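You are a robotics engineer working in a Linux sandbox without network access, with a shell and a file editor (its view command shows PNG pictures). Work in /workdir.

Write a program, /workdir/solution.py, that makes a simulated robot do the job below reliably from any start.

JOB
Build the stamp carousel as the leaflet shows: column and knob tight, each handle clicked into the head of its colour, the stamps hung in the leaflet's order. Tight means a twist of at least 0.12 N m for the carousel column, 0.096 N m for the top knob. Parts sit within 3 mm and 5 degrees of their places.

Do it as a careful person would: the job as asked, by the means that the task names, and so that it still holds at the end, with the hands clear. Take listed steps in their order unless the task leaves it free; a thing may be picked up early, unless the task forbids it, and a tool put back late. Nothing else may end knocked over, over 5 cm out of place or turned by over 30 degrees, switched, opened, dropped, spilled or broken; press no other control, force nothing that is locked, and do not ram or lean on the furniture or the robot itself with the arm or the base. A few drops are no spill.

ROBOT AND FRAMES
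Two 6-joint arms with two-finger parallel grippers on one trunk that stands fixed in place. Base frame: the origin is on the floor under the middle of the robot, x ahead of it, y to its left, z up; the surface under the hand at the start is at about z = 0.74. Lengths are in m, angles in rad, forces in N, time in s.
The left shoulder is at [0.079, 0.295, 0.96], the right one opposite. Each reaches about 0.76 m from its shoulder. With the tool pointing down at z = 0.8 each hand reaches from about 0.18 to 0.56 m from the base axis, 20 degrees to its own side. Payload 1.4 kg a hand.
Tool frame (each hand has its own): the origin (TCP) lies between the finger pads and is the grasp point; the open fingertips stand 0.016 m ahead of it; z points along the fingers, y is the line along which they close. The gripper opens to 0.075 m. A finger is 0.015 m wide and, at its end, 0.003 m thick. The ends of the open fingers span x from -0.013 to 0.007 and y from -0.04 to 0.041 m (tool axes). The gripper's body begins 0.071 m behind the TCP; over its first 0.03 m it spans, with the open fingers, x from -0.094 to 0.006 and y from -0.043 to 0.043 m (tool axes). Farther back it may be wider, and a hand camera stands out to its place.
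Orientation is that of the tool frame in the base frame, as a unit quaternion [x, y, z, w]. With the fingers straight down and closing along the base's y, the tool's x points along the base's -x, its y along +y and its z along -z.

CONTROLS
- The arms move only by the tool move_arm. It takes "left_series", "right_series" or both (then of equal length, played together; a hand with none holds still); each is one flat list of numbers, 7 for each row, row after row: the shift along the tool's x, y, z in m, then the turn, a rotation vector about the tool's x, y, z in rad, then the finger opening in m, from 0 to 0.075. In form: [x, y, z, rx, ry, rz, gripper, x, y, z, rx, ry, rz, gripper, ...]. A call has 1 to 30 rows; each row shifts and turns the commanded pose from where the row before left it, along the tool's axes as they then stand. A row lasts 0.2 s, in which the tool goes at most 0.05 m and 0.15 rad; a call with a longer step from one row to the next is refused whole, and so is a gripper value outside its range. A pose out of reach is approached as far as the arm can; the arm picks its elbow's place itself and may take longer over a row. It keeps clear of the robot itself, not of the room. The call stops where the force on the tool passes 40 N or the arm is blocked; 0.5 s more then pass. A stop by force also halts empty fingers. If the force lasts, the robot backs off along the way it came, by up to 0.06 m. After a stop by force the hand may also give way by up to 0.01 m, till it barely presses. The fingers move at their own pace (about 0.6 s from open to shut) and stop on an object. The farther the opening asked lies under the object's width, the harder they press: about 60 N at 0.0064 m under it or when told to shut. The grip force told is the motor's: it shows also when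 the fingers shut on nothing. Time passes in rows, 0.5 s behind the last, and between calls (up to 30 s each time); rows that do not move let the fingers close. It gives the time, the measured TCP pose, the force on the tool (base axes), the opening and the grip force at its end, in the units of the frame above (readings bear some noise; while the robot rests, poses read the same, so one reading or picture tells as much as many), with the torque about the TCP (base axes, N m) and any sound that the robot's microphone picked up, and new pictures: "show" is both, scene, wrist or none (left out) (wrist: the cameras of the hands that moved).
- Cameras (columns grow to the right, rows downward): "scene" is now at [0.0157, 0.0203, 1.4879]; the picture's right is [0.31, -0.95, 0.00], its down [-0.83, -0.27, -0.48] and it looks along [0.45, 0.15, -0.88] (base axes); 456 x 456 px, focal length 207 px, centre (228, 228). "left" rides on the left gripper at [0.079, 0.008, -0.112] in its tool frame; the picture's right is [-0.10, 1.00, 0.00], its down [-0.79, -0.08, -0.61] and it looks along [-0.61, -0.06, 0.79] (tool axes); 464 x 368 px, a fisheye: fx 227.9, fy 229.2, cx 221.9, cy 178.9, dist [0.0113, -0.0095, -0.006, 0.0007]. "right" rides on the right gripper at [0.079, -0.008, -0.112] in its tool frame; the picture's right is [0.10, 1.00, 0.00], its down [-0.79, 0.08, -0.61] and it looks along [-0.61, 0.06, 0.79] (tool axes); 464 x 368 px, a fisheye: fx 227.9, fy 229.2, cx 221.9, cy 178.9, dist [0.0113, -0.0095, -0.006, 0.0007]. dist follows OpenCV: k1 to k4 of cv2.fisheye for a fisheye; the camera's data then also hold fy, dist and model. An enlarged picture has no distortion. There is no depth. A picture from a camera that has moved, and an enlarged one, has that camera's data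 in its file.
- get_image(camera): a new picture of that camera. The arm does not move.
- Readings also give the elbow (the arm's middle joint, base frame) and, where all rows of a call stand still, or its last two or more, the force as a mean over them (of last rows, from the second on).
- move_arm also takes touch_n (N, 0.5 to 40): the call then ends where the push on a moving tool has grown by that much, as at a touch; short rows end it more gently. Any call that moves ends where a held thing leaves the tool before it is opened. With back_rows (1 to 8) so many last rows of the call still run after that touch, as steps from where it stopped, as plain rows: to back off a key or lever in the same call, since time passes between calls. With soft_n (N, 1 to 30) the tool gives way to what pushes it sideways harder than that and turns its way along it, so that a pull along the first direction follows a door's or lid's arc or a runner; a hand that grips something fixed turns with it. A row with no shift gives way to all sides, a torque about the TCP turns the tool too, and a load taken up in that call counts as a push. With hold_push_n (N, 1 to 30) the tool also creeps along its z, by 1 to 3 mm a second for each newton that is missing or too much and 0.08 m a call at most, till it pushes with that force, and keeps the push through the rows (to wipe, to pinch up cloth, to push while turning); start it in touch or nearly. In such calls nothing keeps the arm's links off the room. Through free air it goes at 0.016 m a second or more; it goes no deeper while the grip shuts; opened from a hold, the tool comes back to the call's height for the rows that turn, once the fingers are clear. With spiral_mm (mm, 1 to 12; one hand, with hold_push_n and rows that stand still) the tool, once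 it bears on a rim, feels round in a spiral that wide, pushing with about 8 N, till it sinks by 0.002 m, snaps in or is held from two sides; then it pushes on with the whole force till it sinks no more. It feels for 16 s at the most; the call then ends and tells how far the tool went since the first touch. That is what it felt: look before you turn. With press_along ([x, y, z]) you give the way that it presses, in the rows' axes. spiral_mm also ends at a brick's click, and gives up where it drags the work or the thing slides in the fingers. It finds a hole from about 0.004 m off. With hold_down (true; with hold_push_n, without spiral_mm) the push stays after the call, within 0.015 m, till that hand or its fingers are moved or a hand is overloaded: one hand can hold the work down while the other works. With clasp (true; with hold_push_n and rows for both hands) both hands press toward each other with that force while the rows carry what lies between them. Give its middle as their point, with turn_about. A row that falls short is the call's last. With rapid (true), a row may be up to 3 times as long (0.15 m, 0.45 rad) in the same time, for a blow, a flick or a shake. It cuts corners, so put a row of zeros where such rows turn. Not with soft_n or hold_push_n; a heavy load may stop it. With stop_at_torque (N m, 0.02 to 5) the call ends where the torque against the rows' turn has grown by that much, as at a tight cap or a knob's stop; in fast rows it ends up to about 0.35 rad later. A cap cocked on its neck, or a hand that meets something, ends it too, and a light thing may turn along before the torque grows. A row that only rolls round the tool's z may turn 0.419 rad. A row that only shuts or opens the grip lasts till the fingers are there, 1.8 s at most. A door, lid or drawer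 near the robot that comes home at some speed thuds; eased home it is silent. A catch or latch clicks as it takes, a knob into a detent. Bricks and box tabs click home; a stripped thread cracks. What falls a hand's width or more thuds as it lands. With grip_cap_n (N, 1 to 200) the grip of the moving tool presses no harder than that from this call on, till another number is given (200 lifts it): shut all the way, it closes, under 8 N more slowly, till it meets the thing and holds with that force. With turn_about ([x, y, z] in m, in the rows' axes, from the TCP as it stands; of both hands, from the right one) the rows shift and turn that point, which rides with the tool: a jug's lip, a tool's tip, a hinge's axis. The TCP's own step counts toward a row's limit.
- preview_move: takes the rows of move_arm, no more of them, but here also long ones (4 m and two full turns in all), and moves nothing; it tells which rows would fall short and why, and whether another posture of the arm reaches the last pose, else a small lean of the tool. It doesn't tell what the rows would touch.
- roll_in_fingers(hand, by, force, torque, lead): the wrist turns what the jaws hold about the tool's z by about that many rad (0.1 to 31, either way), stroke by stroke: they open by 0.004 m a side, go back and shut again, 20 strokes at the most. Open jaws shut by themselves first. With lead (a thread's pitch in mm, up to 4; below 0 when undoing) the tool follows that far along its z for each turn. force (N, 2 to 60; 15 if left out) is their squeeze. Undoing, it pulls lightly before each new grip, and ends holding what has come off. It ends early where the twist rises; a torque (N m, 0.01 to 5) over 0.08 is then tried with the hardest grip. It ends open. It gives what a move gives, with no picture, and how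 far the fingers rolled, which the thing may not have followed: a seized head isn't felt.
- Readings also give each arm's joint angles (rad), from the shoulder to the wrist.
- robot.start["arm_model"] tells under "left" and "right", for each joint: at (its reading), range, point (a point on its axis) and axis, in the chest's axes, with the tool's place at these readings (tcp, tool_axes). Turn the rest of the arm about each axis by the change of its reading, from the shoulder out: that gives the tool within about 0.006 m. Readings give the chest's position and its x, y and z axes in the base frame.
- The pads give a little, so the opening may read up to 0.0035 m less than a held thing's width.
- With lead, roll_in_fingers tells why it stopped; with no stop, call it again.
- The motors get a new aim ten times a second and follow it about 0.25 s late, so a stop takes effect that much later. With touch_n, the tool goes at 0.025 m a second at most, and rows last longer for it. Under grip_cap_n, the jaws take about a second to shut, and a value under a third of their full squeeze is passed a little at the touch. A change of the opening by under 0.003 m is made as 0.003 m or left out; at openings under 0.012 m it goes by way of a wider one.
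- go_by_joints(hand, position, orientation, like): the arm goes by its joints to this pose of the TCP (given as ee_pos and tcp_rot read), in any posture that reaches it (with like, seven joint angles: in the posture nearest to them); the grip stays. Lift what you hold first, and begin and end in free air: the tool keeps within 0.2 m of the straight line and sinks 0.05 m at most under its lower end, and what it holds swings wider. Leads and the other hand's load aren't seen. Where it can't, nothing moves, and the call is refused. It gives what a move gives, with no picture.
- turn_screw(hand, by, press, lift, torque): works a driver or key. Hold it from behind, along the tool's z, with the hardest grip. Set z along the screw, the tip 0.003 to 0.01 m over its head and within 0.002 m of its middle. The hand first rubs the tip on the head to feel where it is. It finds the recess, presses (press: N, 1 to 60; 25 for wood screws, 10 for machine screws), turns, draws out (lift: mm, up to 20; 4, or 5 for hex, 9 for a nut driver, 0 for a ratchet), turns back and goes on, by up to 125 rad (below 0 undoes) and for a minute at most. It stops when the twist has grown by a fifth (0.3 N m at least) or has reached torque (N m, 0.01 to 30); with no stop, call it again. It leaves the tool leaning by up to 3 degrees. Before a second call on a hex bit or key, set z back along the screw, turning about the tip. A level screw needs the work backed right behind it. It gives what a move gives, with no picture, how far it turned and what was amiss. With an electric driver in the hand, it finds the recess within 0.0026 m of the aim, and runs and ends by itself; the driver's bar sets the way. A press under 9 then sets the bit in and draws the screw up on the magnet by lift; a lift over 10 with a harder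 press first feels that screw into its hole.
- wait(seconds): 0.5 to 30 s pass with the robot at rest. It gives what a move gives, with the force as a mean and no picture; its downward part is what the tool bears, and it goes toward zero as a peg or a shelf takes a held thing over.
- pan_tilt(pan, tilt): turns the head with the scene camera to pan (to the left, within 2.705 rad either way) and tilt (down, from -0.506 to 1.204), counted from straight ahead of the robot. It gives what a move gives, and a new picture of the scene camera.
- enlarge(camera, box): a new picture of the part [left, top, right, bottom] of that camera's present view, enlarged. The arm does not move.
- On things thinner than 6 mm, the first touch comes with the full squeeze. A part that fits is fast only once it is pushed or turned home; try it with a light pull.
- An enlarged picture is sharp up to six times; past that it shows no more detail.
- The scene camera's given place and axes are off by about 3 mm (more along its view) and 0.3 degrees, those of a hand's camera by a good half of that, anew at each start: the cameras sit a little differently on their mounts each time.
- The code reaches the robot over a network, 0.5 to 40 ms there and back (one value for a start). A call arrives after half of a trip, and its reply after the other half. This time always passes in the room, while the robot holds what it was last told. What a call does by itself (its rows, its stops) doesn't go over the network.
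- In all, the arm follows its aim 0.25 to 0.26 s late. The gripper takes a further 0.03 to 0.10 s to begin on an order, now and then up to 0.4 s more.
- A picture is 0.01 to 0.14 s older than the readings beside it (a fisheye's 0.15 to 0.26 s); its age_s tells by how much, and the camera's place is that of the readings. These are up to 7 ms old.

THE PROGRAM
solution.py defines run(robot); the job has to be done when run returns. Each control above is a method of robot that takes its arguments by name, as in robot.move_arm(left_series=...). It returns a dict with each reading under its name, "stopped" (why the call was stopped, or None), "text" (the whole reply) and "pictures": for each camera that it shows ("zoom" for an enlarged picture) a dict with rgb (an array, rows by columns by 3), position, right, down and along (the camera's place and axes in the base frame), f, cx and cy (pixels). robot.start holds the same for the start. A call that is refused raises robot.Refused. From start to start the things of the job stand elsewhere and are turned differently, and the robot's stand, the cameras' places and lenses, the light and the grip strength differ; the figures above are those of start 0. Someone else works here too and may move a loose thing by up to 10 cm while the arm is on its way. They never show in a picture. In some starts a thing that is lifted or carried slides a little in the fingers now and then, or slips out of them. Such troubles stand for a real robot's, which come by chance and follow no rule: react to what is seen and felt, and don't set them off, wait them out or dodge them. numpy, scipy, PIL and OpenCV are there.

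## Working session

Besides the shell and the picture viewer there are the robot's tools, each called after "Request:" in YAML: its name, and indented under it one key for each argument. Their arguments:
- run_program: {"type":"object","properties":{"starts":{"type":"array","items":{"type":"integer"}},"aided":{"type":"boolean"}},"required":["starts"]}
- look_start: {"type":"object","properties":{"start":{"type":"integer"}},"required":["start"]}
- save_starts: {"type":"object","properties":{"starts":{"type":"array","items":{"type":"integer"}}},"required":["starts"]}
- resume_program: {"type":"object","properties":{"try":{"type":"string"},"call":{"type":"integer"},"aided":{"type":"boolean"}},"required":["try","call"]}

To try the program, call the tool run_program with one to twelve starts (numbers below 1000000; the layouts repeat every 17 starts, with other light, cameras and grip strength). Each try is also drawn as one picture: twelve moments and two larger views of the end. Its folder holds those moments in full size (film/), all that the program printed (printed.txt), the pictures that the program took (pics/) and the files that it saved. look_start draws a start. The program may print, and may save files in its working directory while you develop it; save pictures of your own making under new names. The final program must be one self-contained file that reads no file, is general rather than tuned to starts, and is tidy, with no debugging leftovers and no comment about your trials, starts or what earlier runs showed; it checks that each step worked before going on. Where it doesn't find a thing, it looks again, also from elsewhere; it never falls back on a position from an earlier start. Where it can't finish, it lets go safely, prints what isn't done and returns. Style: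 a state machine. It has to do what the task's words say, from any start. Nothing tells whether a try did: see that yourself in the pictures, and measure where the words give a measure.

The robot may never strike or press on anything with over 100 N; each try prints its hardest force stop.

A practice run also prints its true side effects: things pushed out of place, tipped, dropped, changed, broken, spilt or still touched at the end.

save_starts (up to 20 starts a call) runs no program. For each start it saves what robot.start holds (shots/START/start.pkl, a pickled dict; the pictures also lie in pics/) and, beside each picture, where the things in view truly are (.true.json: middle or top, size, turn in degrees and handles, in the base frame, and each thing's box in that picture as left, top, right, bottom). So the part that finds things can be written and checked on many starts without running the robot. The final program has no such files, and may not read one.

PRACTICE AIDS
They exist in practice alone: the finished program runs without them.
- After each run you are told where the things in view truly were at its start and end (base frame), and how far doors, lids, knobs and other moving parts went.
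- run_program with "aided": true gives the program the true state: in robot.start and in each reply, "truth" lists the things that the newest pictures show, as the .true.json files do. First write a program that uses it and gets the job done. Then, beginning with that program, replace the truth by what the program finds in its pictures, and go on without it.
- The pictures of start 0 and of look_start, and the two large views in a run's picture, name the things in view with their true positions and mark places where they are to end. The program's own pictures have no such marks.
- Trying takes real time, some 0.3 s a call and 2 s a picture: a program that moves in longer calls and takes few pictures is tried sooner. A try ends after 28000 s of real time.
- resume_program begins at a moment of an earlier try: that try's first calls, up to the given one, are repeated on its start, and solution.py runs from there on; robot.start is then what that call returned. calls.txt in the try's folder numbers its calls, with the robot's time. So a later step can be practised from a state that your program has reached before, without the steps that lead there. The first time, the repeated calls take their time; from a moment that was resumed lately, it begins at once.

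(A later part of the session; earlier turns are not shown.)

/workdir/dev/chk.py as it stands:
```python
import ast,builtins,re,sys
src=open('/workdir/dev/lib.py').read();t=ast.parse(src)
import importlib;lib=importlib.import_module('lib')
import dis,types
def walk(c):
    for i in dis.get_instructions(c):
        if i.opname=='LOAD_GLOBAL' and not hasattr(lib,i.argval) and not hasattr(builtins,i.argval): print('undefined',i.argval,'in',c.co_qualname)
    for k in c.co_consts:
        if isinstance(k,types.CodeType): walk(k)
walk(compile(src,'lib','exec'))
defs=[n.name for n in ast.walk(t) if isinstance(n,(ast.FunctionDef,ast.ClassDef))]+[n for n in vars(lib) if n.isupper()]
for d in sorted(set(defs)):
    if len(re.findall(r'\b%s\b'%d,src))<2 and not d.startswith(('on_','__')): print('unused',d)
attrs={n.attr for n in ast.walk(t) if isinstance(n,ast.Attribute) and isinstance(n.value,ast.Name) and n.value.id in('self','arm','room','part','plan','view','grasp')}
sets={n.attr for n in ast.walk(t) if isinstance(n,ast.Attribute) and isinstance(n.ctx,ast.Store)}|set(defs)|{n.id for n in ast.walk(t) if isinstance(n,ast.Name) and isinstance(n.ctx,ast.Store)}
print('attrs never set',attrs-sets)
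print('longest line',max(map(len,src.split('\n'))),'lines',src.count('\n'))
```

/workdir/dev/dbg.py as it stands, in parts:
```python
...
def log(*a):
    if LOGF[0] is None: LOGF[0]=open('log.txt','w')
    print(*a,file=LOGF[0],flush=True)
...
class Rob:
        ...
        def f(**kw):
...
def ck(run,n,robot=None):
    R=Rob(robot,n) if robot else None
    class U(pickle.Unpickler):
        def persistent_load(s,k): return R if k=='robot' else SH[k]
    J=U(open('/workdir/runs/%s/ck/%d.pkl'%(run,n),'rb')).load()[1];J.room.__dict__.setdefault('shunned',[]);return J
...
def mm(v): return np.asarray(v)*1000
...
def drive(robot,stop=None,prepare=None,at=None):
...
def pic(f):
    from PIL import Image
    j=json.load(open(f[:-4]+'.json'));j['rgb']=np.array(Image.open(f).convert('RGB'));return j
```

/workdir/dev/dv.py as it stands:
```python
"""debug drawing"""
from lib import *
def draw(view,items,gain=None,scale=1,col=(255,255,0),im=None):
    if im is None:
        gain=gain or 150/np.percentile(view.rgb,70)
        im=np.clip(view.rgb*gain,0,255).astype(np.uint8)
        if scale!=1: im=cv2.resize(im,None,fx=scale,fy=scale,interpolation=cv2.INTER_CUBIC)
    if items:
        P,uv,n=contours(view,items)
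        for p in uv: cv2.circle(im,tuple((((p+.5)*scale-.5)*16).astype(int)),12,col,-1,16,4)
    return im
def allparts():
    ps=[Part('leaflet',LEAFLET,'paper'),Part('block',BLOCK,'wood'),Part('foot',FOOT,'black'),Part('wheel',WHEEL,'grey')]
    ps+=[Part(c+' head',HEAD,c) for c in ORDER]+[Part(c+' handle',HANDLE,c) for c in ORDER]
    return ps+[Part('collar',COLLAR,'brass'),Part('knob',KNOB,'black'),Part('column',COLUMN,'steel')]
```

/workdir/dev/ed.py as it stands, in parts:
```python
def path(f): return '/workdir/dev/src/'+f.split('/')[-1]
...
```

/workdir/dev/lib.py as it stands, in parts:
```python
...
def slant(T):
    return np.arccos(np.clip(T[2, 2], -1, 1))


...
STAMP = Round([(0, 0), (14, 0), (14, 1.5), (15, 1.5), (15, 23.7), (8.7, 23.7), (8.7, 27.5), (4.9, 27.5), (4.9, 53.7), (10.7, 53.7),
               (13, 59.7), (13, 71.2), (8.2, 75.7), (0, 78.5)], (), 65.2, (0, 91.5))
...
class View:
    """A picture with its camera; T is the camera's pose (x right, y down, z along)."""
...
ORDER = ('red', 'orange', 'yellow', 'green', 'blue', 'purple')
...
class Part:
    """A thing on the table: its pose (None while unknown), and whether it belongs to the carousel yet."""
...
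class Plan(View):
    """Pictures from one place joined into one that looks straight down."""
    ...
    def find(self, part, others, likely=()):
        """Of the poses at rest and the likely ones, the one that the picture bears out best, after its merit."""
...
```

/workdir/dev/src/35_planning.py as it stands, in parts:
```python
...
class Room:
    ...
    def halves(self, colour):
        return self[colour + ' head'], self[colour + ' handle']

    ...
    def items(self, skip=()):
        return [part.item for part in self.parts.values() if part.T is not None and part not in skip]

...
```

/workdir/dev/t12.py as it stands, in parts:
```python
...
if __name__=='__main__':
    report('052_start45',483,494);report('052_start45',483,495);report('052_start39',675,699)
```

```bash
cd /workdir/dev; cat src/50_job.py
```

```text
# ---------------------------------------------------------------- the job

State = Enum('State', 'LOOK CALIBRATE CHOOSE CLEAR_SITE SLIDE_FOOT MOUNT TIGHTEN JOIN PRESS HANG RECOVER END')

# For the parts of the stand, in the leaflet's order: what each goes onto, the heights on that at which it is clear,
# meets it and is home, and the leans with which it may be held.
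MOUNTS = {'column': ('foot', 0.042, 0.0343, 0.022, [0]), 'wheel': ('column', 0.149, 0.13, 0.095, range(-30, 41, 10)),
          'collar': ('column', 0.149, 0.13, 0.119, range(-20, 41, 10)), 'knob': ('column', 0.15, 0.142, 0.13, [0])}

# For the threaded parts: the height at which the thread takes, its pitch and its turns, and the squeeze at which
# the fingers slip a good way over the torque asked for.
THREADS = {'column': (0.027, 0.00125, 4, 50), 'knob': (0.1383, 0.001, 6, 16)}
PROOF_TORQUE = 0.18

JOIN_LEANS, HANG_LEANS = np.radians([50, 52.5, 55, 57.5, 60]), np.radians(range(-40, 51, 10))
PRESS_LEANS, PRESS_FORCES = np.radians(range(-30, 41, 10)), (8, 14, 19, 24, 28, 32)


class Job(Hands):
    """The state machine. Each state does one step, checks it and gives the next state; a setback leads to RECOVER."""

    MOST_STEPS, MOST_SETBACKS = 400, 7

    def __init__(self, robot):
        super().__init__(robot)
        self.state, self.left, self.part, self.colour = State.LOOK, self.arms[0], None, None
        self.site, self.tight, self.first_slot = None, set(), None
        self.moves, self.reseats, self.setbacks = Counter(), Counter(), Counter()

    def run(self):
        for _ in range(self.MOST_STEPS):
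            if self.state is not State.END:
                self.state = self.step()
        self.let_go()
        print('Not done: ' + ', '.join(self.undone()) if self.undone() else 'The stamp carousel is built.')

    def step(self):
        try:
            return getattr(self, 'on_' + self.state.name.lower())()
        except (Setback, self.robot.Refused) as trouble:
            print('Setback:', trouble)
            self.setbacks[self.undone()[0] if self.undone() else None] += 1
            return State.RECOVER if max(self.setbacks.values()) < self.MOST_SETBACKS + 4 else State.END

    def undone(self):
        """The names of the parts that are not in their places yet, in the leaflet's order."""
        names = [*MOUNTS, *(colour + ' stamp' for colour in ORDER)]
        return [name for name in names if name not in self.room.parts or not self.room[name].built
                or name in THREADS and name not in self.tight or self.ill_seated(self.room[name])]

    def ill_seated(self, part):
        if part.shape is not STAMP or self.reseats[part] > 1:
            return False
        return apart(STAMP, part.T, hanging(self.room['wheel'], self.first_slot + ORDER.index(part.colour))) > 0.0023

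    def let_go(self):
        """Leave the hands empty and clear of the work, as far as that can be."""
        with suppress(Setback, self.robot.Refused):
            if self.held:
                T = self.arm.T @ self.hold
                room = self.room.gap(shifted(T, -np.arange(0, 0.3, 0.003)[:, None] * UP), skin_balls(self.held.shape), [self.held])
                self.arm.follow(self.arm.line(shifted(self.arm.T, -0.003 * np.argmax(room < 0.001) * UP), partly=True))
                self.release()
            self.use(None)

    # choosing places

    def site_costs(self, P):
        """How much trouble it is to build at each point."""
        room, foot = self.room, self.room['foot'].place
        out = flat(P - SHOULDER['left'])
        cost = 4 * norm(flat(P - foot)) + 8 * np.maximum(0.26 - P[:, 1], 0) + 40 * np.maximum(np.abs(norm(out) - 0.335) - 0.035, 0)
        for part in room.loose():
            if part.shape is not WHEEL:
                way = np.min([norm(flat(P + t * (foot - P) - end)) for t in np.linspace(0, 1, 9) for end in carry(part.T, part.shape.ends)], 0)
                near = np.minimum(norm(flat(P - part.place)), norm(flat(P + 0.06 * unit(out) - part.place)))
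                cost += np.maximum(way < 0.08, (part.shape is not COLUMN) * np.clip((0.16 - near) / 0.04, 0, 1))
        heavy = [room['wheel'].item, room['block'].item]
        on_way = np.min([room.space(flat(P + t * (foot - P)), heavy, [0.002]) for t in np.linspace(0, 1, 9)], 0)
        lacks = [min(0.066, room.space(flat(foot), heavy, [0.002]) - 0.001) - on_way,
                 0.13 - room.space(P, [room['leaflet'].item, *room.fences]),
                 min(0.06, room.inland(foot)) - room.inland(P), norm(out) - 0.41]
        return cost + sum((lack > 0) * (5 + 300 * lack) for lack in lacks)

    def ghost(self):
        return CAROUSEL, pose(p=self.site + TABLE * UP)

    def allowed(self, P, clear=0.14):
        """Whether parts may be put at these points: off the foot's way, and neither under nor behind the carousel."""
        if self.site is None:
            return np.ones(len(P), bool)
        return ((beside(P, self.room['foot'].place, self.site) > 0.1) & (norm(P - self.site) > clear)
                & ((beside(P, self.site, 1.25 * self.site) > 0.1) | (clear < 0.14)))

    def in_the_way(self):
        """The loose parts that lie on the foot's way, or that could hardly be taken once the carousel stands."""
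        room, found = self.room, []
        sliding = norm(flat(room['foot'].place - self.site)) > 0.012
        for part in room.loose():
            distance = norm(flat(part.place - self.site))
            if part.shape is WHEEL or distance > 0.3 and not sliding:
                continue
            if sliding and beside(carry(part.T, part.shape.skin), room['foot'].place, self.site).min() < 0.067:
                found.append(part)
            elif part.shape is not COLUMN and distance < 0.25 and self.moves[part] < 2:
                with room.fenced(self.ghost()):
                    grasps = room.grasps(self.arms, part, part.T, LEANS[::2])
                if distance < 0.11 or not grasps or grasps[0][0] < -1.6:
                    found.append(part)
        return found

    def plan_shift(self, part, picks, places, least=-np.inf):
        """The best pair of a rated grasp and a rated place for a part, after its merit."""
        best = least, None, None
        for value, T in places if picks else ():
            if value + (picks[0][0] - 0.4) / 2 > best[0]:
                merit, grasp = self.room.match(picks, part, T, 2 * (best[0] - value))
                if grasp:
                    best = value + merit / 2, grasp, T
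        return best

    def shift(self, part, grasp, T):
        self.moves[part] += 1
        self.pick(part, grasp)
        self.put(T)

    def improve(self, part, worth, least):
        """Move a part to, or toward, a place where its worth is more than least; tells whether it did."""
        room, tilt = self.room, part.shape.tilts[0]
        picks = room.grasps(self.arms, part, part.T)
        places = room.places(part, tilt, worth, lambda P: self.allowed(P, 0.1 if part.shape is COLUMN else 0.14))
        best = self.plan_shift(part, picks, places, least)
        if best[0] < -4.5 and places and places[0][0] > best[0] + 2:
            puts = best_first([entry for _, T in places[:3] for entry in room.grasps(self.arms, part, T)])
            for tilt in {0.0, part.shape.tilts[-1]} & set(part.shape.tilts):
                rest = part.shape.resting(tilt, 0)
                usable = best_first(sorted(puts, key=lambda entry: -entry[0] - entry[1].ease(rest))[:12])
                stops = room.places(part, tilt, lambda: room.match(usable, part, part.T)[0] / 2 + places[0][0] - 1, self.allowed)
                best = max(best, self.plan_shift(part, picks, stops, best[0]), key=lambda entry: entry[0])
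        if best[1]:
            self.shift(part, *best[1:])
        return bool(best[1])

    def ready(self, part, puts):
        """The best of these rated grasps with which to take a part; None if it was moved to a better place instead."""
        if not puts:
            raise Setback('no way to put the %s in its place' % part.name)
        merit, grasp = self.room.match(puts, part, part.T)
        least = merit + 0.3 + self.moves[part] / 2
        if least < puts[0][0] - 1.0 and self.improve(part, lambda: self.room.match(puts[:8], part, part.T)[0], least):
            return None
        if grasp is None:
            raise Setback('no way to take the %s' % part.name)
        return grasp

    def hangs(self, colour):
        """The slot for a stamp, and the rated grasps with which it can be hung there."""
        wheel, stamp = self.room['wheel'], self.room.parts.get(colour + ' stamp') or Part(colour, STAMP, colour)
        if self.first_slot is None:
            out = flat(wheel.place - SHOULDER['left']) @ wheel.T[:3, :3]
            self.first_slot = round(np.arctan2(out[1], out[0]) * 3 / np.pi)
        slot = self.first_slot + ORDER.index(colour)
        return slot, self.room.grasps(self.arms, stamp, hanging(wheel, slot), HANG_LEANS, way_off(wheel, slot))

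    def fits(self, head, handle, leans):
        """The rated grasps of a handle that stands in its head."""
        return self.room.grasps(self.arms, handle, head.T @ pose(p=PEG_HOME * UP), leans)

    # the states

    def on_look(self):
        self.survey()
        if self.room.ground is None:
            if sum(part.T is None for part in self.room.parts.values()) > 4:
                raise Setback('too little of the kit is to be seen')
            self.room.stake_out()
        if not all(arm.cal.sightings for arm in self.arms):
            return State.CALIBRATE
        if self.room.missing():
            self.scout()
        return State.CHOOSE

    def on_calibrate(self):
        for arm in self.arms[::-1]:
            if not arm.cal.sightings:
                self.calibrate(arm)
            if not arm.cal.sightings:
                raise Setback('the %s hand cannot tell where it is' % arm.side)
        return State.LOOK if self.room.missing() else State.CHOOSE

    def on_choose(self):
        room, undone = self.room, self.undone()
        if not undone or self.setbacks[undone[0]] >= self.MOST_SETBACKS:
            return State.END
        name, self.colour = undone[0], undone[0].split()[0]
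        needed = [part for part in room.missing() if part.name.startswith(self.colour) or part.shape in (FOOT, WHEEL, BLOCK, LEAFLET)]
        if not self.setbacks[name]:
            room.shunned = []
        if needed:
            needed[0].misses = []
            raise Setback('the %s is nowhere to be seen' % needed[0].name)
        if name == 'column' and not room[name].built:
            if self.site is None:
                P = np.vstack([flat(room['foot'].place), room.grid()])
                self.site = P[np.argmin(self.site_costs(P) + 0.3 * (np.arange(len(P)) > 0))]
            if self.in_the_way():
                return State.CLEAR_SITE
            if norm(flat(room['foot'].place - self.site)) > 0.012:
                return State.SLIDE_FOOT
        if name in room.parts:
            self.part = room[name]
            return State.HANG if name not in MOUNTS else State.TIGHTEN if self.part.built else State.MOUNT
        head, handle = room.halves(self.colour)
        return State.PRESS if apart(HANDLE, handle.T, head.T @ pose(p=PEG_HOME * UP)) < 0.009 else State.JOIN

    def on_clear_site(self):
        room, best = self.room, (-np.inf, None)
        for part in sorted(self.in_the_way(), key=lambda part: (part.shape is COLUMN, self.moves[part])):
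            picks = room.grasps(self.arms, part, part.T)
            leans = JOIN_LEANS[::2] if part.shape is HANDLE else [0.0]
            later = [(0.0, Grasp(arm, part.shape, 0, lean)) for arm in self.arms[:1 + (part.shape in (HEAD, HANDLE))] for lean in leans]
            plain = [(-1.0, Grasp(arm, part.shape, 0, lean + (part.shape is HANDLE) * np.pi / 2)) for arm in self.arms for lean in (0, 0.5, -0.5)]
            with room.fenced(self.ghost()):
                places = room.places(part, part.shape.tilts[0], lambda: room.match(later + plain, part, part.T)[0], self.allowed)
            best = max(best, (*self.plan_shift(part, picks, places), part), key=lambda entry: entry[0])
            if best[0] > -2.5:
                break
        if best[1]:
            self.shift(best[3], *best[1:3])
        elif not self.improve(part, lambda: room.match(later, part, part.T)[0], -np.inf):
            raise Setback('no way to clear a place for the carousel')
        return State.LOOK

    def on_slide_foot(self):
        room, foot = self.room, self.room['foot']
        stops = [shifted(foot.T, t * flat(self.site - foot.place)) for t in (0, 0.5, 1)]
        grasps = [Grasp(self.left, FOOT, 0, lean) for lean in np.radians(range(-20, 56, 5))]
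        merits = np.array([np.min([room.rate(grasp, foot, T) for T in stops], 0) for grasp in grasps])
        if merits.max() == -np.inf:
            raise Setback('no way to slide the foot')
        k, heading = np.unravel_index(merits.argmax(), merits.shape)
        self.drag(foot, grasps[k], heading, self.site)
        return State.LOOK

    def on_mount(self):
        room, part = self.room, self.part
        base, clear, mouth, seat, leans = MOUNTS[part.name]
        base = room[base]
        grasp = self.ready(part, room.grasps([self.left], part, base.T @ pose(p=seat * UP), np.radians(leans), (clear - seat) * UP))
        if grasp is None:
            return State.LOOK
        self.pick(part, grasp)
        self.enter(base, clear, mouth)
        part.built = True
        if part.name in THREADS:
            self.engage(base, *THREADS[part.name][:2])
            return State.TIGHTEN
        home = any(self.lower(base, seat - 0.001, force) < 0.0035 for force in (1, 3, 5, 8))
        if self.lower(base, seat - 0.006) < 0.0025:
            part.built, self.aloft = False, True
            raise Setback('the %s meets no seat' % part.name)
        self.release(seated(self.arm.T @ self.hold, base.T, seat))
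        if self.sight(part, [self.look()]) < 0.5 and not home:
            raise Setback('the %s is not home' % part.name)
        return State.LOOK

    def on_tighten(self):
        part, (base, _, _, seat, _) = self.part, MOUNTS[self.part.name]
        base = self.room[base]
        if self.held is not part:
            self.take(part, Grasp(self.left, part.shape, 0, 0.0))
        self.screw(base, seat, *THREADS[part.name][1:], PROOF_TORQUE)
        self.tight.add(part.name)
        self.release(seated(self.arm.T @ self.hold, base.T, seat))
        return State.LOOK

    def on_join(self):
        room = self.room
        head, handle = room.halves(self.colour)
        hangs, stamp = self.hangs(self.colour)[1][:6], Part('', STAMP, self.colour)
        picks = {(grasp.arm, grasp.grip, grasp.lean): merit for merit, grasp in room.grasps(self.arms, handle, handle.T, JOIN_LEANS)}

        def worth():
            joins = [merit + max(picks.get((grasp.arm, grasp.grip, grasp.lean), -2.2), -2.2)
                     for merit, grasp in self.fits(head, handle, JOIN_LEANS)]
            merit = max(joins, default=-np.inf) + max(room.match(hangs, stamp, head.T)[0] - hangs[0][0], -2.6)
            return merit + min(max((press for press, _ in self.fits(head, handle, PRESS_LEANS)), default=-np.inf) + 1.5, 0)

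        if not hangs:
            raise Setback('no way to hang the %s stamp' % self.colour)
        least = worth() + 0.5 + self.moves[head] / 2 if slant(head.T) < 0.2 and head.T[2, 3] < TABLE + 0.003 else -np.inf
        if least < -3.5 and self.improve(head, worth, least):
            return State.LOOK
        grasp = self.ready(handle, self.fits(head, handle, JOIN_LEANS))
        if grasp is None:
            return State.LOOK
        self.pick(handle, grasp)
        for arm in self.arms:
            arm.clicked = False
        self.enter(head, PEG_CLEAR, PEG_MEETS)
        self.lower(head, PEG_HOME + 0.001, 1.0)
        self.release(head.T @ pose(p=(PEG_HOME + 0.0015) * UP))
        return State.LOOK

    def on_press(self):
        room = self.room
        head, handle = room.halves(self.colour)
        puts = self.hangs(self.colour)[1]
        steep = [(merit, grasp) for merit, grasp in puts if grasp.grip == 0 and abs(grasp.lean) < 0.4]
        onward = room.match(steep, Part('', STAMP, self.colour), head.T, puts[0][0] - 0.9)[1] if steep else None
        grasps = room.grasps(self.arms, handle, handle.T, PRESS_LEANS)
        if not (onward or grasps):
            if self.improve(handle, lambda: 0.0, -np.inf):
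                return State.LOOK
            raise Setback('no way to press the %s home' % handle.name)
        self.take(handle, Grasp(onward.arm, HANDLE, 0, onward.lean) if onward else grasps[0][1])
        for force in PRESS_FORCES:
            if not any(arm.clicked for arm in self.arms):
                self.lower(head, PEG_HOME, force)
        if not any(arm.clicked for arm in self.arms) and self.setbacks[self.colour + ' stamp'] < 3:
            raise Setback('the %s did not click' % handle.name)
        self.part = self.held = room.join(self.colour)
        self.hold = self.hold @ pose(p=-PEG_HOME * UP)
        if onward:
            self.grasp = onward
            return State.HANG
        self.release(head.T)
        return State.LOOK

    def on_hang(self):
        stamp, wheel = self.part, self.room['wheel']
        slot, puts = self.hangs(self.colour)
        if stamp.built and puts:
            self.reseats[stamp] += 1
            self.take(stamp, puts[0][1])
        else:
            grasp = self.grasp if self.held is stamp else self.ready(stamp, puts)
            if grasp is None:
                return State.LOOK
            self.pick(stamp, grasp)
            self.hang(wheel, slot)
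        self.seat(wheel, slot)
        return State.LOOK

    def on_recover(self):
        if self.arm:
            self.room.shunned.append(self.arm.T)
            self.get_clear(self.allowed)
        if not self.room['column'].built:
            self.site = None
        return State.LOOK


def run(robot):
    Job(robot).run()
```

```bash
cd /workdir/dev; cat dbg.py; cat t8.py; cat fake.py | head -120; cat summ.py; cat ed.py build.py
```

```text
"""experiment harness: call counting, checkpoints at every state, tracing, overlays"""
from lib import *
import lib,pickle,time,os,io,sys,hashlib,traceback,json,re
from dv import draw
np.set_printoptions(precision=1,suppress=True,linewidth=190)
SH={n:getattr(lib,n) for n in dir(lib) if n.isupper() and isinstance(getattr(lib,n),(Round,Slab))}
T0=time.time()
LOGF=[None]
def log(*a):
    if LOGF[0] is None: LOGF[0]=open('log.txt','w')
    print(*a,file=LOGF[0],flush=True)
SEEN=set()
class Rob:
    def __init__(s,r,n=0): s.r,s.n,s.start,s.Refused=r,n,r.start,r.Refused;s.truth=r.start.get('truth');s.clock=r.start.get('clock',0);s.last=r.start
    def __getattr__(s,k):
        def f(**kw):
            s.n+=1;rep=getattr(s.r,k)(**kw);s.clock=rep.get('clock',s.clock);s.last=rep
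            if rep.get('truth'): s.truth=rep['truth']
            if rep.get('pictures') and os.path.isdir('pics'):
                new=set(os.listdir('pics'))-SEEN;SEEN.update(new);open('pics.txt','a').write('%d %s\n'%(s.n,' '.join(sorted(x for x in new if x.endswith('png')))))
            if rep.get('heard'): log('  [%d] heard: %s'%(s.n,rep['heard']))
            if 'out of reach' in rep.get('text',''): log('  [%d] STOPPED REACH: %s'%(s.n,rep['text'][:300]))
            if rep.get('stopped'): log('  [%d] STOPPED: %s'%(s.n,rep['stopped']))
            return rep
        return f
def key(rep): return hashlib.md5(repr([rep.get(k) for k in ('clock','left_ee_pos','right_ee_pos','left_wrist_force','right_wrist_force')]).encode()).hexdigest()[:12]
class Pk(pickle.Pickler):
    def persistent_id(s,o):
        if isinstance(o,Rob): return 'robot'
        if isinstance(o,(Round,Slab)):
            for n,v in SH.items():
                if v is o: return n
def save(H):
    os.makedirs('ck',exist_ok=True)
    keep=[A.reply for A in H.arms]
    for A in H.arms: A.reply={**{k:v for k,v in A.reply.items() if k!='truth'},'pictures':{}}
    p='ck/%d.pkl'%H.robot.n
    if not os.path.exists(p):
        with open(p,'wb') as f: Pk(f).dump((H.robot.n,H))
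    for A,r in zip(H.arms,keep): A.reply=r
def ck(run,n,robot=None):
    R=Rob(robot,n) if robot else None
    class U(pickle.Unpickler):
        def persistent_load(s,k): return R if k=='robot' else SH[k]
    J=U(open('/workdir/runs/%s/ck/%d.pkl'%(run,n),'rb')).load()[1];J.room.__dict__.setdefault('shunned',[]);return J
def snap(H,view,tag,items=None):
    if not SNAP[0]: return
    c=time.process_time()
    im=draw(view,H.others() if items is None else items,scale=1.5 if view.size[0]<600 else 1)
    cv2.putText(im,'%d %s'%(H.robot.n,tag),(5,22),0,.7,(0,255,0),2)
    k=0
    while os.path.exists('v/%04d_%d.jpg'%(H.robot.n,k)): k+=1
    os.makedirs('v',exist_ok=True);cv2.imwrite('v/%04d_%d.jpg'%(H.robot.n,k),im[...,::-1],[1,88])
def mm(v): return np.asarray(v)*1000
def diff(A,B,about=(0,0,0)): return np.r_[carry(A,about)-carry(B,about),rotvec(A[:3,:3]@B[:3,:3].T)]*1000
SNAP=[1];VERB=[1]
def wrap(C,name):
    def deco(f):
        f0=getattr(C,name)
        setattr(C,name,lambda *a,**k:f(f0,*a,**k))
    return deco
def trace():
    @wrap(Eyes,'sight')
    def _(f,self,part,views,*a,**k):
        T=part.T;r=f(self,part,views,*a,**k);log('  [%d] sight %s %.2f'%(self.robot.n,part.name,r),diff(part.T,T,part.shape.bulb)[[0,1,2,5]])
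        if not isinstance(views[-1],Plan): snap(self,views[-1],'sight %s %.2f'%(part.name,r))
        return r
    @wrap(Eyes,'check_hold')
    def _(f,self,views,*a,**k):
        h=self.hold
        try: r=f(self,views,*a,**k)
        except Setback: snap(self,views[-1],'hold FAIL');raise
        log('  [%d] hold %.2f'%(self.robot.n,r),diff(self.hold,h,self.grasp.height*UP));snap(self,views[-1],'hold %.2f'%r)
        return r
    @wrap(lib,'locate')
    def _(f,view,*a):
        r=f(view,*a);log('  [%d] locate(%d) %.2f'%(CUR[0].robot.n,a[-1],r[0]),diff(r[2],view.T,(0,0,.15)));return r
    @wrap(Eyes,'seek')
    def _(f,self,plan,parts):
        parts=list(parts);old={p:p.T for p in parts};f(self,plan,parts)
        if len(parts)<19:
            for p in parts: log('  [%d] sought %s:'%(self.robot.n,p.name),None if p.T is None else (mm(p.place),'tilt %.0f'%np.degrees(slant(p.T)),None if old[p] is None else 'moved %.1f'%mm(apart(p.shape,p.T,old[p]))))
        snap(self,plan,'plan')
    @wrap(Eyes,'confirm')
    def _(f,self,plan):
        old={p:p.T for p in self.room.parts.values()};r=f(self,plan)
        for p,T in old.items():
            if T is not None and p.T is not None and not p.built and apart(p.shape,p.T,T)>.001: log('  [%d] confirm moved %s'%(self.robot.n,p.name),diff(p.T,T,p.shape.bulb)[[0,1,2,5]])
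        return r
    @wrap(Eyes,'follow_carousel')
    def _(f,self,plan):
        f(self,plan);w=self.room['wheel']
        if self.room.hung(): log('  [%d] wheel tilt %.0f stamps'%(self.robot.n,mm(slant(w.T))),*[mm(carry(inv(hanging(w,self.first_slot+ORDER.index(p.colour))),p.T[:3,3])) for p in self.room.hung()])
    @wrap(Hands,'lower')
    def _(f,self,base,height,*a,**k):
        Q=self.arm.T@self.hold;r=f(self,base,height,*a,**k);P=self.arm.T@self.hold
        v=unit(flat(Q[:3,3]-self.arm.camera[:3,3]));d=Q[:3,3]-base.T[:3,3]
        log('  [%d] lower %.1f %s ->'%(self.robot.n,height*1e3,a),mm(P[:3,3]-base.T[:3,3]),mm(P[:2,2]),'from',mm([d@v,np.cross(v,d)[2],d[2]]),mm(Q[:2,2]));return r
    @wrap(Hands,'twist')
    def _(f,self,base,to,*a,**k):
        r=f(self,base,to,*a,**k);P=self.arm.T@self.hold
        log('  [%d] twist %.2f -> %.2f Nm'%(self.robot.n,to,r),mm(P[:3,3]-base.T[:3,3]),'open %.1f'%mm(self.arm.opening));return r
    @wrap(Hands,'take')
    def _(f,self,part,g,h=None):
        log('  [%d] take %s %s grip %d lean %.0f merit %.2f at'%(self.robot.n,part.name,g.arm.side,g.grip,np.degrees(g.lean),self.room.rate(g,part,part.T).max()),mm(part.place))
        try: f(self,part,g,h)
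        finally: log('  [%d] took: opening %.1f (width %.1f)'%(self.robot.n,mm(g.arm.opening),mm(g.width)))
    @wrap(Hands,'put')
    def _(f,self,goal,*a,**k):
        log('  [%d] put %s at'%(self.robot.n,self.held.name),mm(carry(goal,self.held.shape.bulb)));f(self,goal,*a,**k)
    @wrap(Arm,'settle')
    def _(f,self,T,about,*a,**k):
        n=self.robot.n;r=f(self,T,about,*a,**k);log('  [%d] settle(%d)'%(self.robot.n,self.robot.n-n),diff(self.T,T,about));return r
    @wrap(Arm,'follow')
    def _(f,self,path,*a,**k):
        r=f(self,path,*a,**k)
        open('moves.txt','a').write('%d %s %.1f rows %d a %s short %s pull %s %s\n'%(self.robot.n,self.side[0],self.robot.clock,len(path),np.round(self.a,2).tolist(),mm(r[0]),mm(self.aim-self.q),k.get('force','')));return r
    @wrap(Job,'step')
    def _(f,self):
        CUR[0]=self
        if self.state is not State.CHOOSE:
            log('== [%d] %s %s  robot %.0f s, real %.0f s'%(self.robot.n,self.state.name,self.undone()[:1],self.robot.clock,time.time()-T0))
        save(self)
        if self.state is State.CHOOSE and self.robot.truth: open('truth.jsonl','a').write(json.dumps([self.robot.n,self.robot.truth],default=lambda o:o.tolist())+'\n')
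        if STOP[0] and STOP[0](self): raise Stop()
        return f(self)
    def pr(*a): log('!! [%d]'%CUR[0].robot.n,*a);print('[%d]'%CUR[0].robot.n,*a)
    lib.print=pr
class Stop(Exception): pass
CUR=[None];STOP=[None]
def drive(robot,stop=None,prepare=None,at=None):
    trace();STOP[0]=stop
    J=ck(*at,robot) if at else Job(Rob(robot))
    log('started',time.strftime('%H:%M:%S'))
    CUR[0]=J
    if prepare: prepare(J)
    try: J.run()
    except Stop: print('stopped at',J.robot.n,J.state.name)
    except Exception: log(traceback.format_exc());print(traceback.format_exc()[-600:])
    print('calls %d robot %.0f s real %.0f s'%(J.robot.n,J.robot.clock,time.time()-T0));log('END real %.0f'%(time.time()-T0))
    return J
def pic(f):
    from PIL import Image
    j=json.load(open(f[:-4]+'.json'));j['rgb']=np.array(Image.open(f).convert('RGB'));return j
from dbg import *
import glob
def plans(run):
    D='/workdir/runs/%s/pics/'%run
    files=sorted(glob.glob(D+'*.png'),key=lambda f:int(os.path.basename(f).split('_')[0]))
    scenes=[i for i,f in enumerate(files) if 'scene' in f][1:]
    looks=[int(l.split()[1][1:-1]) for l in open('/workdir/runs/%s/log.txt'%run) if l.startswith('==') and ' LOOK ' in l]
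    return {n:files[i:i+9] for n,i in zip(looks,scenes)}
if __name__=='__main__':
  run='047_start10';P=plans(run)
  for n in (243,285):
    J=ck(run,n);plan=Plan([View(pic(f)) for f in P[n]]);k=J.room['knob'];mask=plan.paint_of(k)
    m,T=plan.judge(*k.item,J.room.items([k]),mask);w,cov=plan.cover(KNOB.blocks(),T)
    h=plan.hsv[w][cov>0]
    print(n,m,plan.filling(mask,KNOB,T),plan.agreement(KNOB,T),plan.grey,np.percentile(h[:,2],[10,50,90])*100,np.percentile(h[:,1],[10,50,90])*100,np.median(plan.hsv[w][cov==0][:,2]))
    im=np.hstack([plan.rgb[w],255*np.dstack([mask[w]]*3),draw(plan,[(KNOB,T)],scale=1)[w]]).astype(np.uint8)
    cv2.imwrite('/workdir/tmp/k%d.png'%n,cv2.resize(im,None,fx=6,fy=6,interpolation=cv2.INTER_NEAREST)[...,::-1])
"""offline kinematic run of the job: perfect execution, no pictures"""
from lib import *
import lib,pickle,sys,time
from dv import *
np.set_printoptions(precision=2,suppress=True,linewidth=200)
class Ref(Exception): pass
class FR:
    Refused=Ref
    def __init__(s,st): s.start=st
    def go_by_joints(s,**k): raise Ref()
class FA(Arm):
    def follow(self,path,grip=None,force=(0,0,0),dwell=2,**o):
        path=np.array(path);assert not np.isnan(path).any()
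        self._a=path[-1];self.grip=self.grip if grip is None else grip;self.opening=self.grip or self.opening
        if force[2]<-10: self.clicked=True
        return np.zeros(6),np.zeros(6)
    a=property(lambda s:s._a)
    def set_grip(self,o,**k): self.grip=o;self.opening=o or self.job.grasp.width-.0015
    def settle(self,*a,**k): return True
class FJ(Job):
    def __init__(s,k):
        st=pickle.load(open('/workdir/shots/%d/start.pkl'%k,'rb'));lib.Arm=FA;super().__init__(FR(st));s.k=k;s.log=[];s.worst=0
        C=pickle.load(open('/workdir/tmp/cal_%d.pkl'%k,'rb'))
        for A in s.arms:
            A._a=PARKED[A.side];A.job=s;x=Calibration.USUAL.copy();o=C[A.side][1];x[:6]=o[:6];x[12:18]=o[12:18];A.cal.use(x);A.cal.sightings=[1]
        for n,T in pickle.load(open('/workdir/tmp/map_%d.pkl'%k,'rb')): s.room[n].T=T
    def survey(s):
        s.use(None)
        if DRAW: frames.append(picture(s))
    def look(s,*a): s.others()
    def enlarged(s,*a): pass
    def sight(s,*a): return 1
    def check_hold(s,*a): return 1
    def lower(s,base,h,f=0.):
        rest={'column':.027,'wheel':.095,'collar':.119,'knob':.1383}.get(s.held.name,0)
        if s.held.name=='knob' and f==1.: rest=0
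        return super().lower(base,max(h,rest),f)+max(h,rest)-h
    def screw(s,base,*a):
        s.twist(base,1.85);s.twist(base,-1.85)
    def take(s,part,g,h=None):
        m=s.room.rate(g,part,part.T).max();s.log.append('%s[%s%d %d %.1f'%(short(part.name),g.arm.side[0].upper(),g.grip,round(np.degrees(g.lean)),m));s.worst=min(s.worst,m);super().take(part,g,h)
    def spun(s,goal,way=RISE):
        m=s.room.rate(s.grasp,s.held,goal,way).max();s.worst=min(s.worst,m)
        s.log[-1]+=' %.1f]%s'%(m,{'put':'>%.0f,%.0f'%tuple(goal[:2,3]*100),'enter':'IN','hang':'HANG'}[sys._getframe(1).f_code.co_name]);return super().spun(goal,way)
    def drag(s,part,g,h,site):
        d=norm(flat(site-part.place));super().drag(part,g,h,site);s.log[-1]+=']drag%.0f'%(d*100)
def short(n):
    w=n.split();return n if len(w)==1 else w[0][0]+{'head':'H','handle':'h','stamp':'S'}[w[1]]
COLS=dict(red=(220,0,0),orange=(255,130,0),yellow=(220,200,0),green=(0,160,0),blue=(0,80,255),purple=(150,0,200),brass=(150,120,0),wood=(200,170,120),black=(0,0,0),grey=(120,120,120),steel=(0,170,170),paper=(220,220,220))
def picture(J):
    im=np.full((330,480,3),255,np.uint8);f=lambda P:np.stack([(0.6-P[...,1])*500,(0.8-P[...,0])*500],-1).astype(np.int32)
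    for p in sorted([p for p in J.room.parts.values() if p.T is not None],key=lambda p:p.T[2,3]):
        for b in p.shape.blocks(): cv2.fillConvexPoly(im,cv2.convexHull(f(carry(p.T,b))),COLS[p.colour])
    if J.room.ground is not None: cv2.rectangle(im,*map(tuple,f(J.room.ground)),(0,0,0))
    if J.site is not None: cv2.circle(im,tuple(f(J.site)),40,(255,0,0))
    cv2.putText(im,'%d: %s'%(J.k,J.log[-1] if J.log else ''),(5,20),0,.6,(0,0,0),2);return im
DRAW=1;frames=[]
if __name__=='__main__':
    for k in map(int,sys.argv[1:]):
        t=time.time();J=FJ(k);J.MOST_SETBACKS=2;frames.clear();J.run()
        print('##',k,'%.0fs'%(time.time()-t),'site',J.site,'n',len(J.log),'worst %.1f'%J.worst,'\n  ',' '.join(J.log),flush=True)
        pickle.dump(frames,open('/workdir/tmp/fr_%d.pkl'%k,'wb'))
import sys,re,glob,numpy as np
for d in sorted(glob.glob('/workdir/runs/%s*'%sys.argv[1])):
    out=[];L=open(d+'/log.txt').read().splitlines();att=0
    for i,l in enumerate(L):
        s=re.sub(r' +',' ',l).strip().replace('[ ','[').replace('. ',' ').replace('-0 ','0 ');v=[float(x) for x in re.findall(r'-?\d+\.\d*',l)]
        if l.startswith('!!') or 'STOPPED' in l or 'Traceback' in l or 'Error' in l or 'sought' in l or 'confirm moved' in l and max(map(abs,v[:3]))>2.5 or 'heard' in l and 'snap' not in l: out.append(s[:100])
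        elif 'locate' in l and not ('locate' in L[i+1] and L[i+1].split()[0]==l.split()[0]) and not l.startswith('  [%s'%'x') and int(re.findall(r'\d+',l)[0])>45 and (v[0]<.62 or np.linalg.norm(v[1:4])>3): out.append(s)
        elif ' sight ' in l and (v[0]<.62 or np.linalg.norm(v[1:4])>2.5): out.append(s)
        elif ' hold ' in l and (v[0]<.6 or np.linalg.norm(v[1:4])>2.5): out.append(s)
        elif 'settle' in l and np.linalg.norm(v[:2])>2.2: out.append(s)
        elif ' take ' in l and v[0]<-2: out.append(s)
        if re.search(r'lower (30.3|126.0|138.0|19.7) \(1.0',l):
            att+=1
            if v[4]<v[0]+2:
                if att>2: out.append('%s entered at attempt %d'%(' '.join(s.split()[:3]),att))
                att=0
    tl=[re.sub(r' +',' ',l) for l in L if 'wheel tilt' in l]
    print('#',d.split('/')[-1],'\n  '+'\n  '.join(out[:int(sys.argv[2]) if len(sys.argv)>2 else 30]),'\n ',tl[-1] if tl else '')
def path(f): return '/workdir/dev/src/'+f.split('/')[-1]
def sub(f,a,b):
    s=open(path(f)).read();assert s.count(a)==1,(f,s.count(a),a);open(path(f),'w').write(s.replace(a,b))
def between(f,a,b,new):
    s=open(path(f)).read();assert s.count(a)==1,(f,s.count(a),a);i=s.index(a);j=s.index(b,i+1) if b else len(s)
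    open(path(f),'w').write(s[:i]+new+s[j:])
import glob,sys
s=''.join(open(f).read().rstrip('\n')+'\n\n\n' for f in sorted(glob.glob('/workdir/dev/src/*.py'))).rstrip('\n')+'\n'
open('/workdir/dev/lib.py','w').write(s)
if len(sys.argv)>1: open('/workdir/solution.py','w').write(s)
```

```bash
cd /workdir/dev; cat > ../solution.py <<'EOF'
import sys
sys.path.insert(0,'/workdir/dev')
from dbg import *
def run(robot):
    drive(robot, stop=lambda J: sum(J.setbacks.values())>=9)
EOF
cp ../solution.py wrapper.txt
python3 build.py; python3 chk.py
cat > t14.py <<'EOF'
from dbg import *
import glob
def plan_files(run,n):
    rows=[l.split() for l in open('/workdir/runs/%s/pics.txt'%run)]
    rows=[(int(r[0]),r[1:]) for r in rows]
    i=next(i for i,(c,f) in enumerate(rows) if c>n and any('scene' in x for x in f))
    fs=[f[-1] for c,f in rows[i:i+9]]
    return ['/workdir/runs/%s/pics/%s'%(run,f) for f in fs]
def looks(run): return [int(l.split()[1][1:-1]) for l in open('/workdir/runs/%s/log.txt'%run) if l.startswith('==') and ' LOOK ' in l]
if __name__=='__main__':
    for run,n in (('052_start34',514),('052_start39',743)):
        print(run,[x for x in looks(run) if abs(x-n)<100])
        J=ck(run,min(looks(run),key=lambda x:abs(x-n)));fs=plan_files(run,min(looks(run),key=lambda x:abs(x-n)));print([os.path.basename(f) for f in fs])
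        for c in ORDER:
            if c+' head' in J.room.parts:
                plan=Plan([View(pic(f)) for f in fs]);h,ha=J.room.halves(c)
                m,T=plan.find(Part('',STAMP,c),J.room.items([h,ha]))
                print(c,'%.2f'%m,None if T is None else (mm(T[:3,3]),np.degrees(slant(T))),None if h.T is None else mm(h.T[:3,3]),None if ha.T is None else mm(ha.T[:3,3]))
EOF
python3 t14.py; head -5 ../runs/052_start34/pics.txt; ls ../runs | tail -30; df -h /workdir | tail -1
```

```text
attrs never set set()
longest line 146 lines 2199
052_start34 [445, 476, 514, 559, 603]
['565_scene.png', '566_zoom.png', '567_zoom.png', '568_zoom.png', '569_zoom.png', '570_zoom.png', '571_zoom.png', '572_zoom.png', '573_zoom.png']
red 0.69 (array([340.6,  32. , 740. ]), np.float64(5.122641877509565e-06)) [341.9  29.5 740. ] [341.9  29.5 755.2]
orange 0.33 (array([302.7, -27.4, 755.6]), np.float64(91.4999997225324)) [315.9 183.3 740. ] [304.7 -41.3 747.4]
yellow 0.35 (array([510.4, 232.9, 755.6]), np.float64(91.50000157726849)) [288.8  89.3 740. ] [521.9 240.7 747.4]
green 0.19 (array([403.8, -37.7, 755.6]), np.float64(91.49999869094017)) [ 632.4 -178.2  740. ] [397.  -50.8 747.4]
blue 0.31 (array([502.1, 138.9, 755.6]), np.float64(91.49999918596363)) [645.2  -8.  740. ] [515.6 144.2 747.4]
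purple 0.43 (array([526.2, -59. , 740. ]), np.float64(4.26886823125797e-06)) [ 337.1 -174.8  740. ] [531.7 -59.8 746. ]
052_start39 [665, 743, 770, 797, 824]
['797_scene.png', '798_zoom.png', '799_zoom.png', '800_zoom.png', '801_zoom.png', '802_zoom.png', '803_zoom.png', '804_zoom.png', '805_zoom.png']
yellow 0.81 (array([343. ,  38.4, 740. ]), np.float64(3.52019892386405e-06)) [344.5  31.5 740. ] [344.5  31.5 755.2]
green 0.30 (array([505. , -32.9, 755.6]), np.float64(91.49999939018875)) [ 395.4 -278.6  740. ] [519.5 -33.4 747.4]
blue 0.32 (array([ 674.8, -200.3,  755.6]), np.float64(91.49999887704949)) [401.  -43.8 740. ] [ 687.  -209.9  747.4]
purple 0.27 (array([ 610.9, -151.3,  755.6]), np.float64(91.50000014591834)) [ 341.8 -165.7  740. ] [ 625.5 -153.4  747.4]
5 000_left.png 000_right.png 000_scene.png 006_scene.png
6 007_zoom.png
7 008_zoom.png
8 009_zoom.png
9 010_zoom.png
044_start15
045_start0
046_start0
047_start10
047_start2
047_start7
048_start2
049_start2
050_start18
050_start20
050_start21
050_start22
050_start23
050_start25
051_start21
052_start34
052_start35
052_start36
052_start39
052_start40
052_start41
052_start42
052_start43
052_start44
052_start45
052_start46
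052_start47
053_start1
054_start47
055_start47
/dev/vda        252G  4.7G   77G   6% /
```

```bash
cd /workdir/dev; export OMP_NUM_THREADS=1 OPENBLAS_NUM_THREADS=1; (timeout 570 python3 fake.py 0 1 2 3 4 5 6 7 > ../tmp/f1.txt 2>&1 &) ; timeout 570 python3 fake.py 8 9 10 11 12 13 14 15 16 > ../tmp/f2.txt 2>&1; sleep 5; cat ../tmp/f1.txt ../tmp/f2.txt | grep -v '^   ' | cut -c1-200
```

```text
Setback: no free way for the left arm
The stamp carousel is built.
## 0 111s site [0.35 0.32 0.  ] n 25 worst -0.9 
The stamp carousel is built.
## 1 128s site [0.38 0.24 0.  ] n 28 worst -2.4 
The stamp carousel is built.
## 2 139s site [0.39 0.32 0.  ] n 29 worst -1.8 
The stamp carousel is built.
## 3 103s site [0.43 0.26 0.  ] n 27 worst -1.8 
Not done: green stamp, blue stamp, purple stamp
## 8 223s site [0.41 0.19 0.  ] n 131 worst -1.3 
The stamp carousel is built.
## 9 68s site [0.4  0.27 0.  ] n 25 worst -1.5 
The stamp carousel is built.
## 10 87s site [0.43 0.28 0.  ] n 24 worst -2.3 
The stamp carousel is built.
## 11 112s site [0.41 0.17 0.  ] n 24 worst -1.2 
```

```bash
cd /workdir/dev; python3 summ.py '052_start3[59]' 25; python3 summ.py '052_start4[134]' 25
```

```text
# 052_start35 
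  [281] sought purple handle: (array([358.6, 39.7, 753.6]), 'tilt 83', 'moved 9.0')
  [549] confirm moved red head [-1.2 3.2 0 0 ]
  [549] confirm moved red handle [-1.1 2.9 0 0 ]
  [601] sight orange handle 0.30 [0 0 0 0.]
  !! [601] Setback: the orange handle did not stay where it was put
  [612] sought orange handle: (array([450.8, 17.4, 753.6]), 'tilt 83', None)
  [785] take green handle right grip 3 lean 100 merit -2.29 at [737 -269.2 753.6]
  [844] confirm moved green head [-2.7 2.1 0 0 ]
  [844] confirm moved green handle [-2.6 2.3 0 0 ]
  [975] locate(12) 0.00 [0 0 0 0.1 0 0 ]
  !! [1060] The stamp carousel is built. 
   [1060] wheel tilt 8 stamps [-1.4 0.8 0. ] [0.3 0.8 0. ] [ 1.8 -0.3 0.1] [-0.6 0.5 -0. ] [ 0.3 -0.3 -0. ] [ 0.5 -0.5 -0. ]
# 052_start39 
  [65] confirm moved yellow handle [8.1 0.5 0 -78.2]
  [739] lower 19.7 entered at attempt 6
  [753] sought yellow head: (array([365.4, 40.2, 751.7]), 'tilt 180', 'moved 32.8')
  [753] sought yellow handle: None
  [758] sought yellow handle: None
  [762] sought yellow handle: None
  [766] sought yellow handle: None
  [770] sought yellow handle: None
  !! [770] Setback: the yellow handle is nowhere to be seen
  [780] sought yellow handle: None
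  [785] sought yellow handle: None
  [789] sought yellow handle: None
  [793] sought yellow handle: None
  [797] sought yellow handle: None
  !! [797] Setback: the yellow handle is nowhere to be seen
  [807] sought yellow handle: None
  [812] sought yellow handle: None
  [816] sought yellow handle: None
  [820] sought yellow handle: None
  [824] sought yellow handle: None
  !! [824] Setback: the yellow handle is nowhere to be seen
  [834] sought yellow handle: None
  [839] sought yellow handle: None
  [843] sought yellow handle: None
  [847] sought yellow handle: None 
   [942] wheel tilt 36 stamps [-0.3 0.6 0. ] [ 1.6 -0.6 0.1]
# 052_start41 
  [105] hold 0.90 [-1.1 -0.3 2.3 2.6 -1.6 0 ]
  [203] sought yellow handle: (array([601.1, 72.4, 753.6]), 'tilt 83', 'moved 9.1')
  [205] locate(0) 0.84 [-2.1 -0.8 2.1 2.8 0.7 3.1]
  [240] sought green handle: (array([556.7, 280.8, 753.6]), 'tilt 83', 'moved 0.0')
  [275] sought green handle: (array([556.7, 280.8, 753.6]), 'tilt 83', 'moved 0.0')
  [422] sought green handle: (array([556.7, 280.8, 753.6]), 'tilt 83', 'moved 0.0')
  [450] sought green handle: (array([556.7, 280.8, 753.6]), 'tilt 83', 'moved 0.0')
  !! [536] Setback: the red handle does not go onto the red head
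  [555] sought green handle: (array([556.7, 280.8, 753.6]), 'tilt 83', 'moved 0.0')
  [581] lower 19.7 entered at attempt 10
  [595] sought green handle: (array([556.7, 280.8, 753.6]), 'tilt 83', 'moved 0.0')
  [634] sought green handle: (array([556.7, 280.8, 753.6]), 'tilt 83', 'moved 0.0')
  [671] sought green handle: (array([556.7, 280.8, 753.6]), 'tilt 83', 'moved 0.0')
  [711] sought green handle: (array([556.7, 280.8, 753.6]), 'tilt 83', 'moved 0.0')
  [737] sought green handle: (array([556.7, 280.8, 753.6]), 'tilt 83', 'moved 0.0')
  [756] sight yellow handle 0.93 [-7.2 3.1 0 -62.5]
  [767] sought green handle: (array([556.7, 280.8, 753.6]), 'tilt 83', 'moved 0.0')
  [804] sought green handle: (array([556.7, 280.8, 753.6]), 'tilt 83', 'moved 0.0')
  [842] sought green handle: (array([556.7, 280.8, 753.6]), 'tilt 83', 'moved 0.0')
  [860] sight green handle 0.85 [-1.8 4.2 0 -38.2]
  [987] hold 0.74 [-7.6 0.1 10.1 0 -5.7 0 ]
  [992] sight blue head 0.82 [-4.6 -6.7 0 0.2]
  [1016] sight blue handle 0.96 [-5.7 -3.1 0 46.7]
  [1068] confirm moved blue head [-3.3 -3.5 0 1.4]
  [1068] confirm moved blue handle [-4.5 -3.8 0 1.2] 
   [1204] wheel tilt 27 stamps [ 0.3 0.3 -0. ] [ 0.7 -0.3 0. ] [-2.1 0.5 -0.1] [ 0.2 0.5 -0. ] [ 1.5 0.5 -0.1] [-1. -1.3 -0. ]
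# 052_start43 
  [150] confirm moved yellow handle [4.2 -7 0 -71.1]
  !! [240] Setback: the column does not go onto the foot
  [278] lower 30.3 entered at attempt 9
  [450] hold 0.51 [-0.5 0.3 0 0 -0.1 0 ]
  [792] sight yellow handle 0.97 [2.2 3.4 0 50.7]
  [859] hold 0.57 [-0.5 0.2 0 -0.1 -0.5 0 ]
  [984] sight blue handle 0.88 [6.4 0.5 0 57.8]
  !! [1179] The stamp carousel is built. 
   [1179] wheel tilt 7 stamps [-1.2 -1.3 0. ] [-0.1 -0.3 0. ] [ 1.4 -0.9 0.1] [ 1. 0.8 -0.1] [ 1. 1. -0.] [-0.9 0.9 -0. ]
# 052_start44 
  [465] sight red handle 0.89 [1.5 -2.3 0 -32.3]
  [535] hold 0.67 [-5.2 0.1 -2.6 0.5 -11.9 -0.2]
  [568] sight orange handle 0.93 [0.8 -6.6 0 -66.4]
  [611] confirm moved orange head [-0.5 2.7 0 0 ]
  [611] confirm moved orange handle [0.2 2.8 0 0 ]
  [701] take yellow handle right grip 3 lean -90 merit -2.35 at [699.9 -79.1 753.6]
  [717] sight yellow handle 0.90 [-6.5 1.1 0 -39.5]
  [760] confirm moved yellow head [-2.8 -1 0 0 ]
  [849] lower 19.7 entered at attempt 4
  [934] confirm moved blue head [-3.1 -2.3 0 0 ]
  [934] confirm moved blue handle [-3 -1.7 0 0 ]
  [1043] STOPPED: stopped in row 8 (left hand): the held thing left the tool; the commanded pose is no
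  !! [1044] Setback: the left arm stopped: stopped in row 8 (left hand): the held thing left the tool;
  [1057] sought purple stamp: (array([369.2, 153.9, 753.9]), 'tilt 92', None)
  [1066] STOPPED: stopped in row 6 (left hand): the held thing left the tool; the commanded pose is no
  !! [1067] Setback: the left arm stopped: stopped in row 6 (left hand): the held thing left the tool;
  [1080] sought purple stamp: (array([353.8, 152.1, 753.9]), 'tilt 92', None)
  !! [1147] The stamp carousel is built. 
   [1147] wheel tilt 6 stamps [-1.5 0.1 -0.1] [ 0.7 -0.6 0.1] [ 0.7 -0.4 0. ] [-0.6 -0.4 0. ] [ 1.4 -1. -0. ] [-0.5 -0.3 0. ]
```

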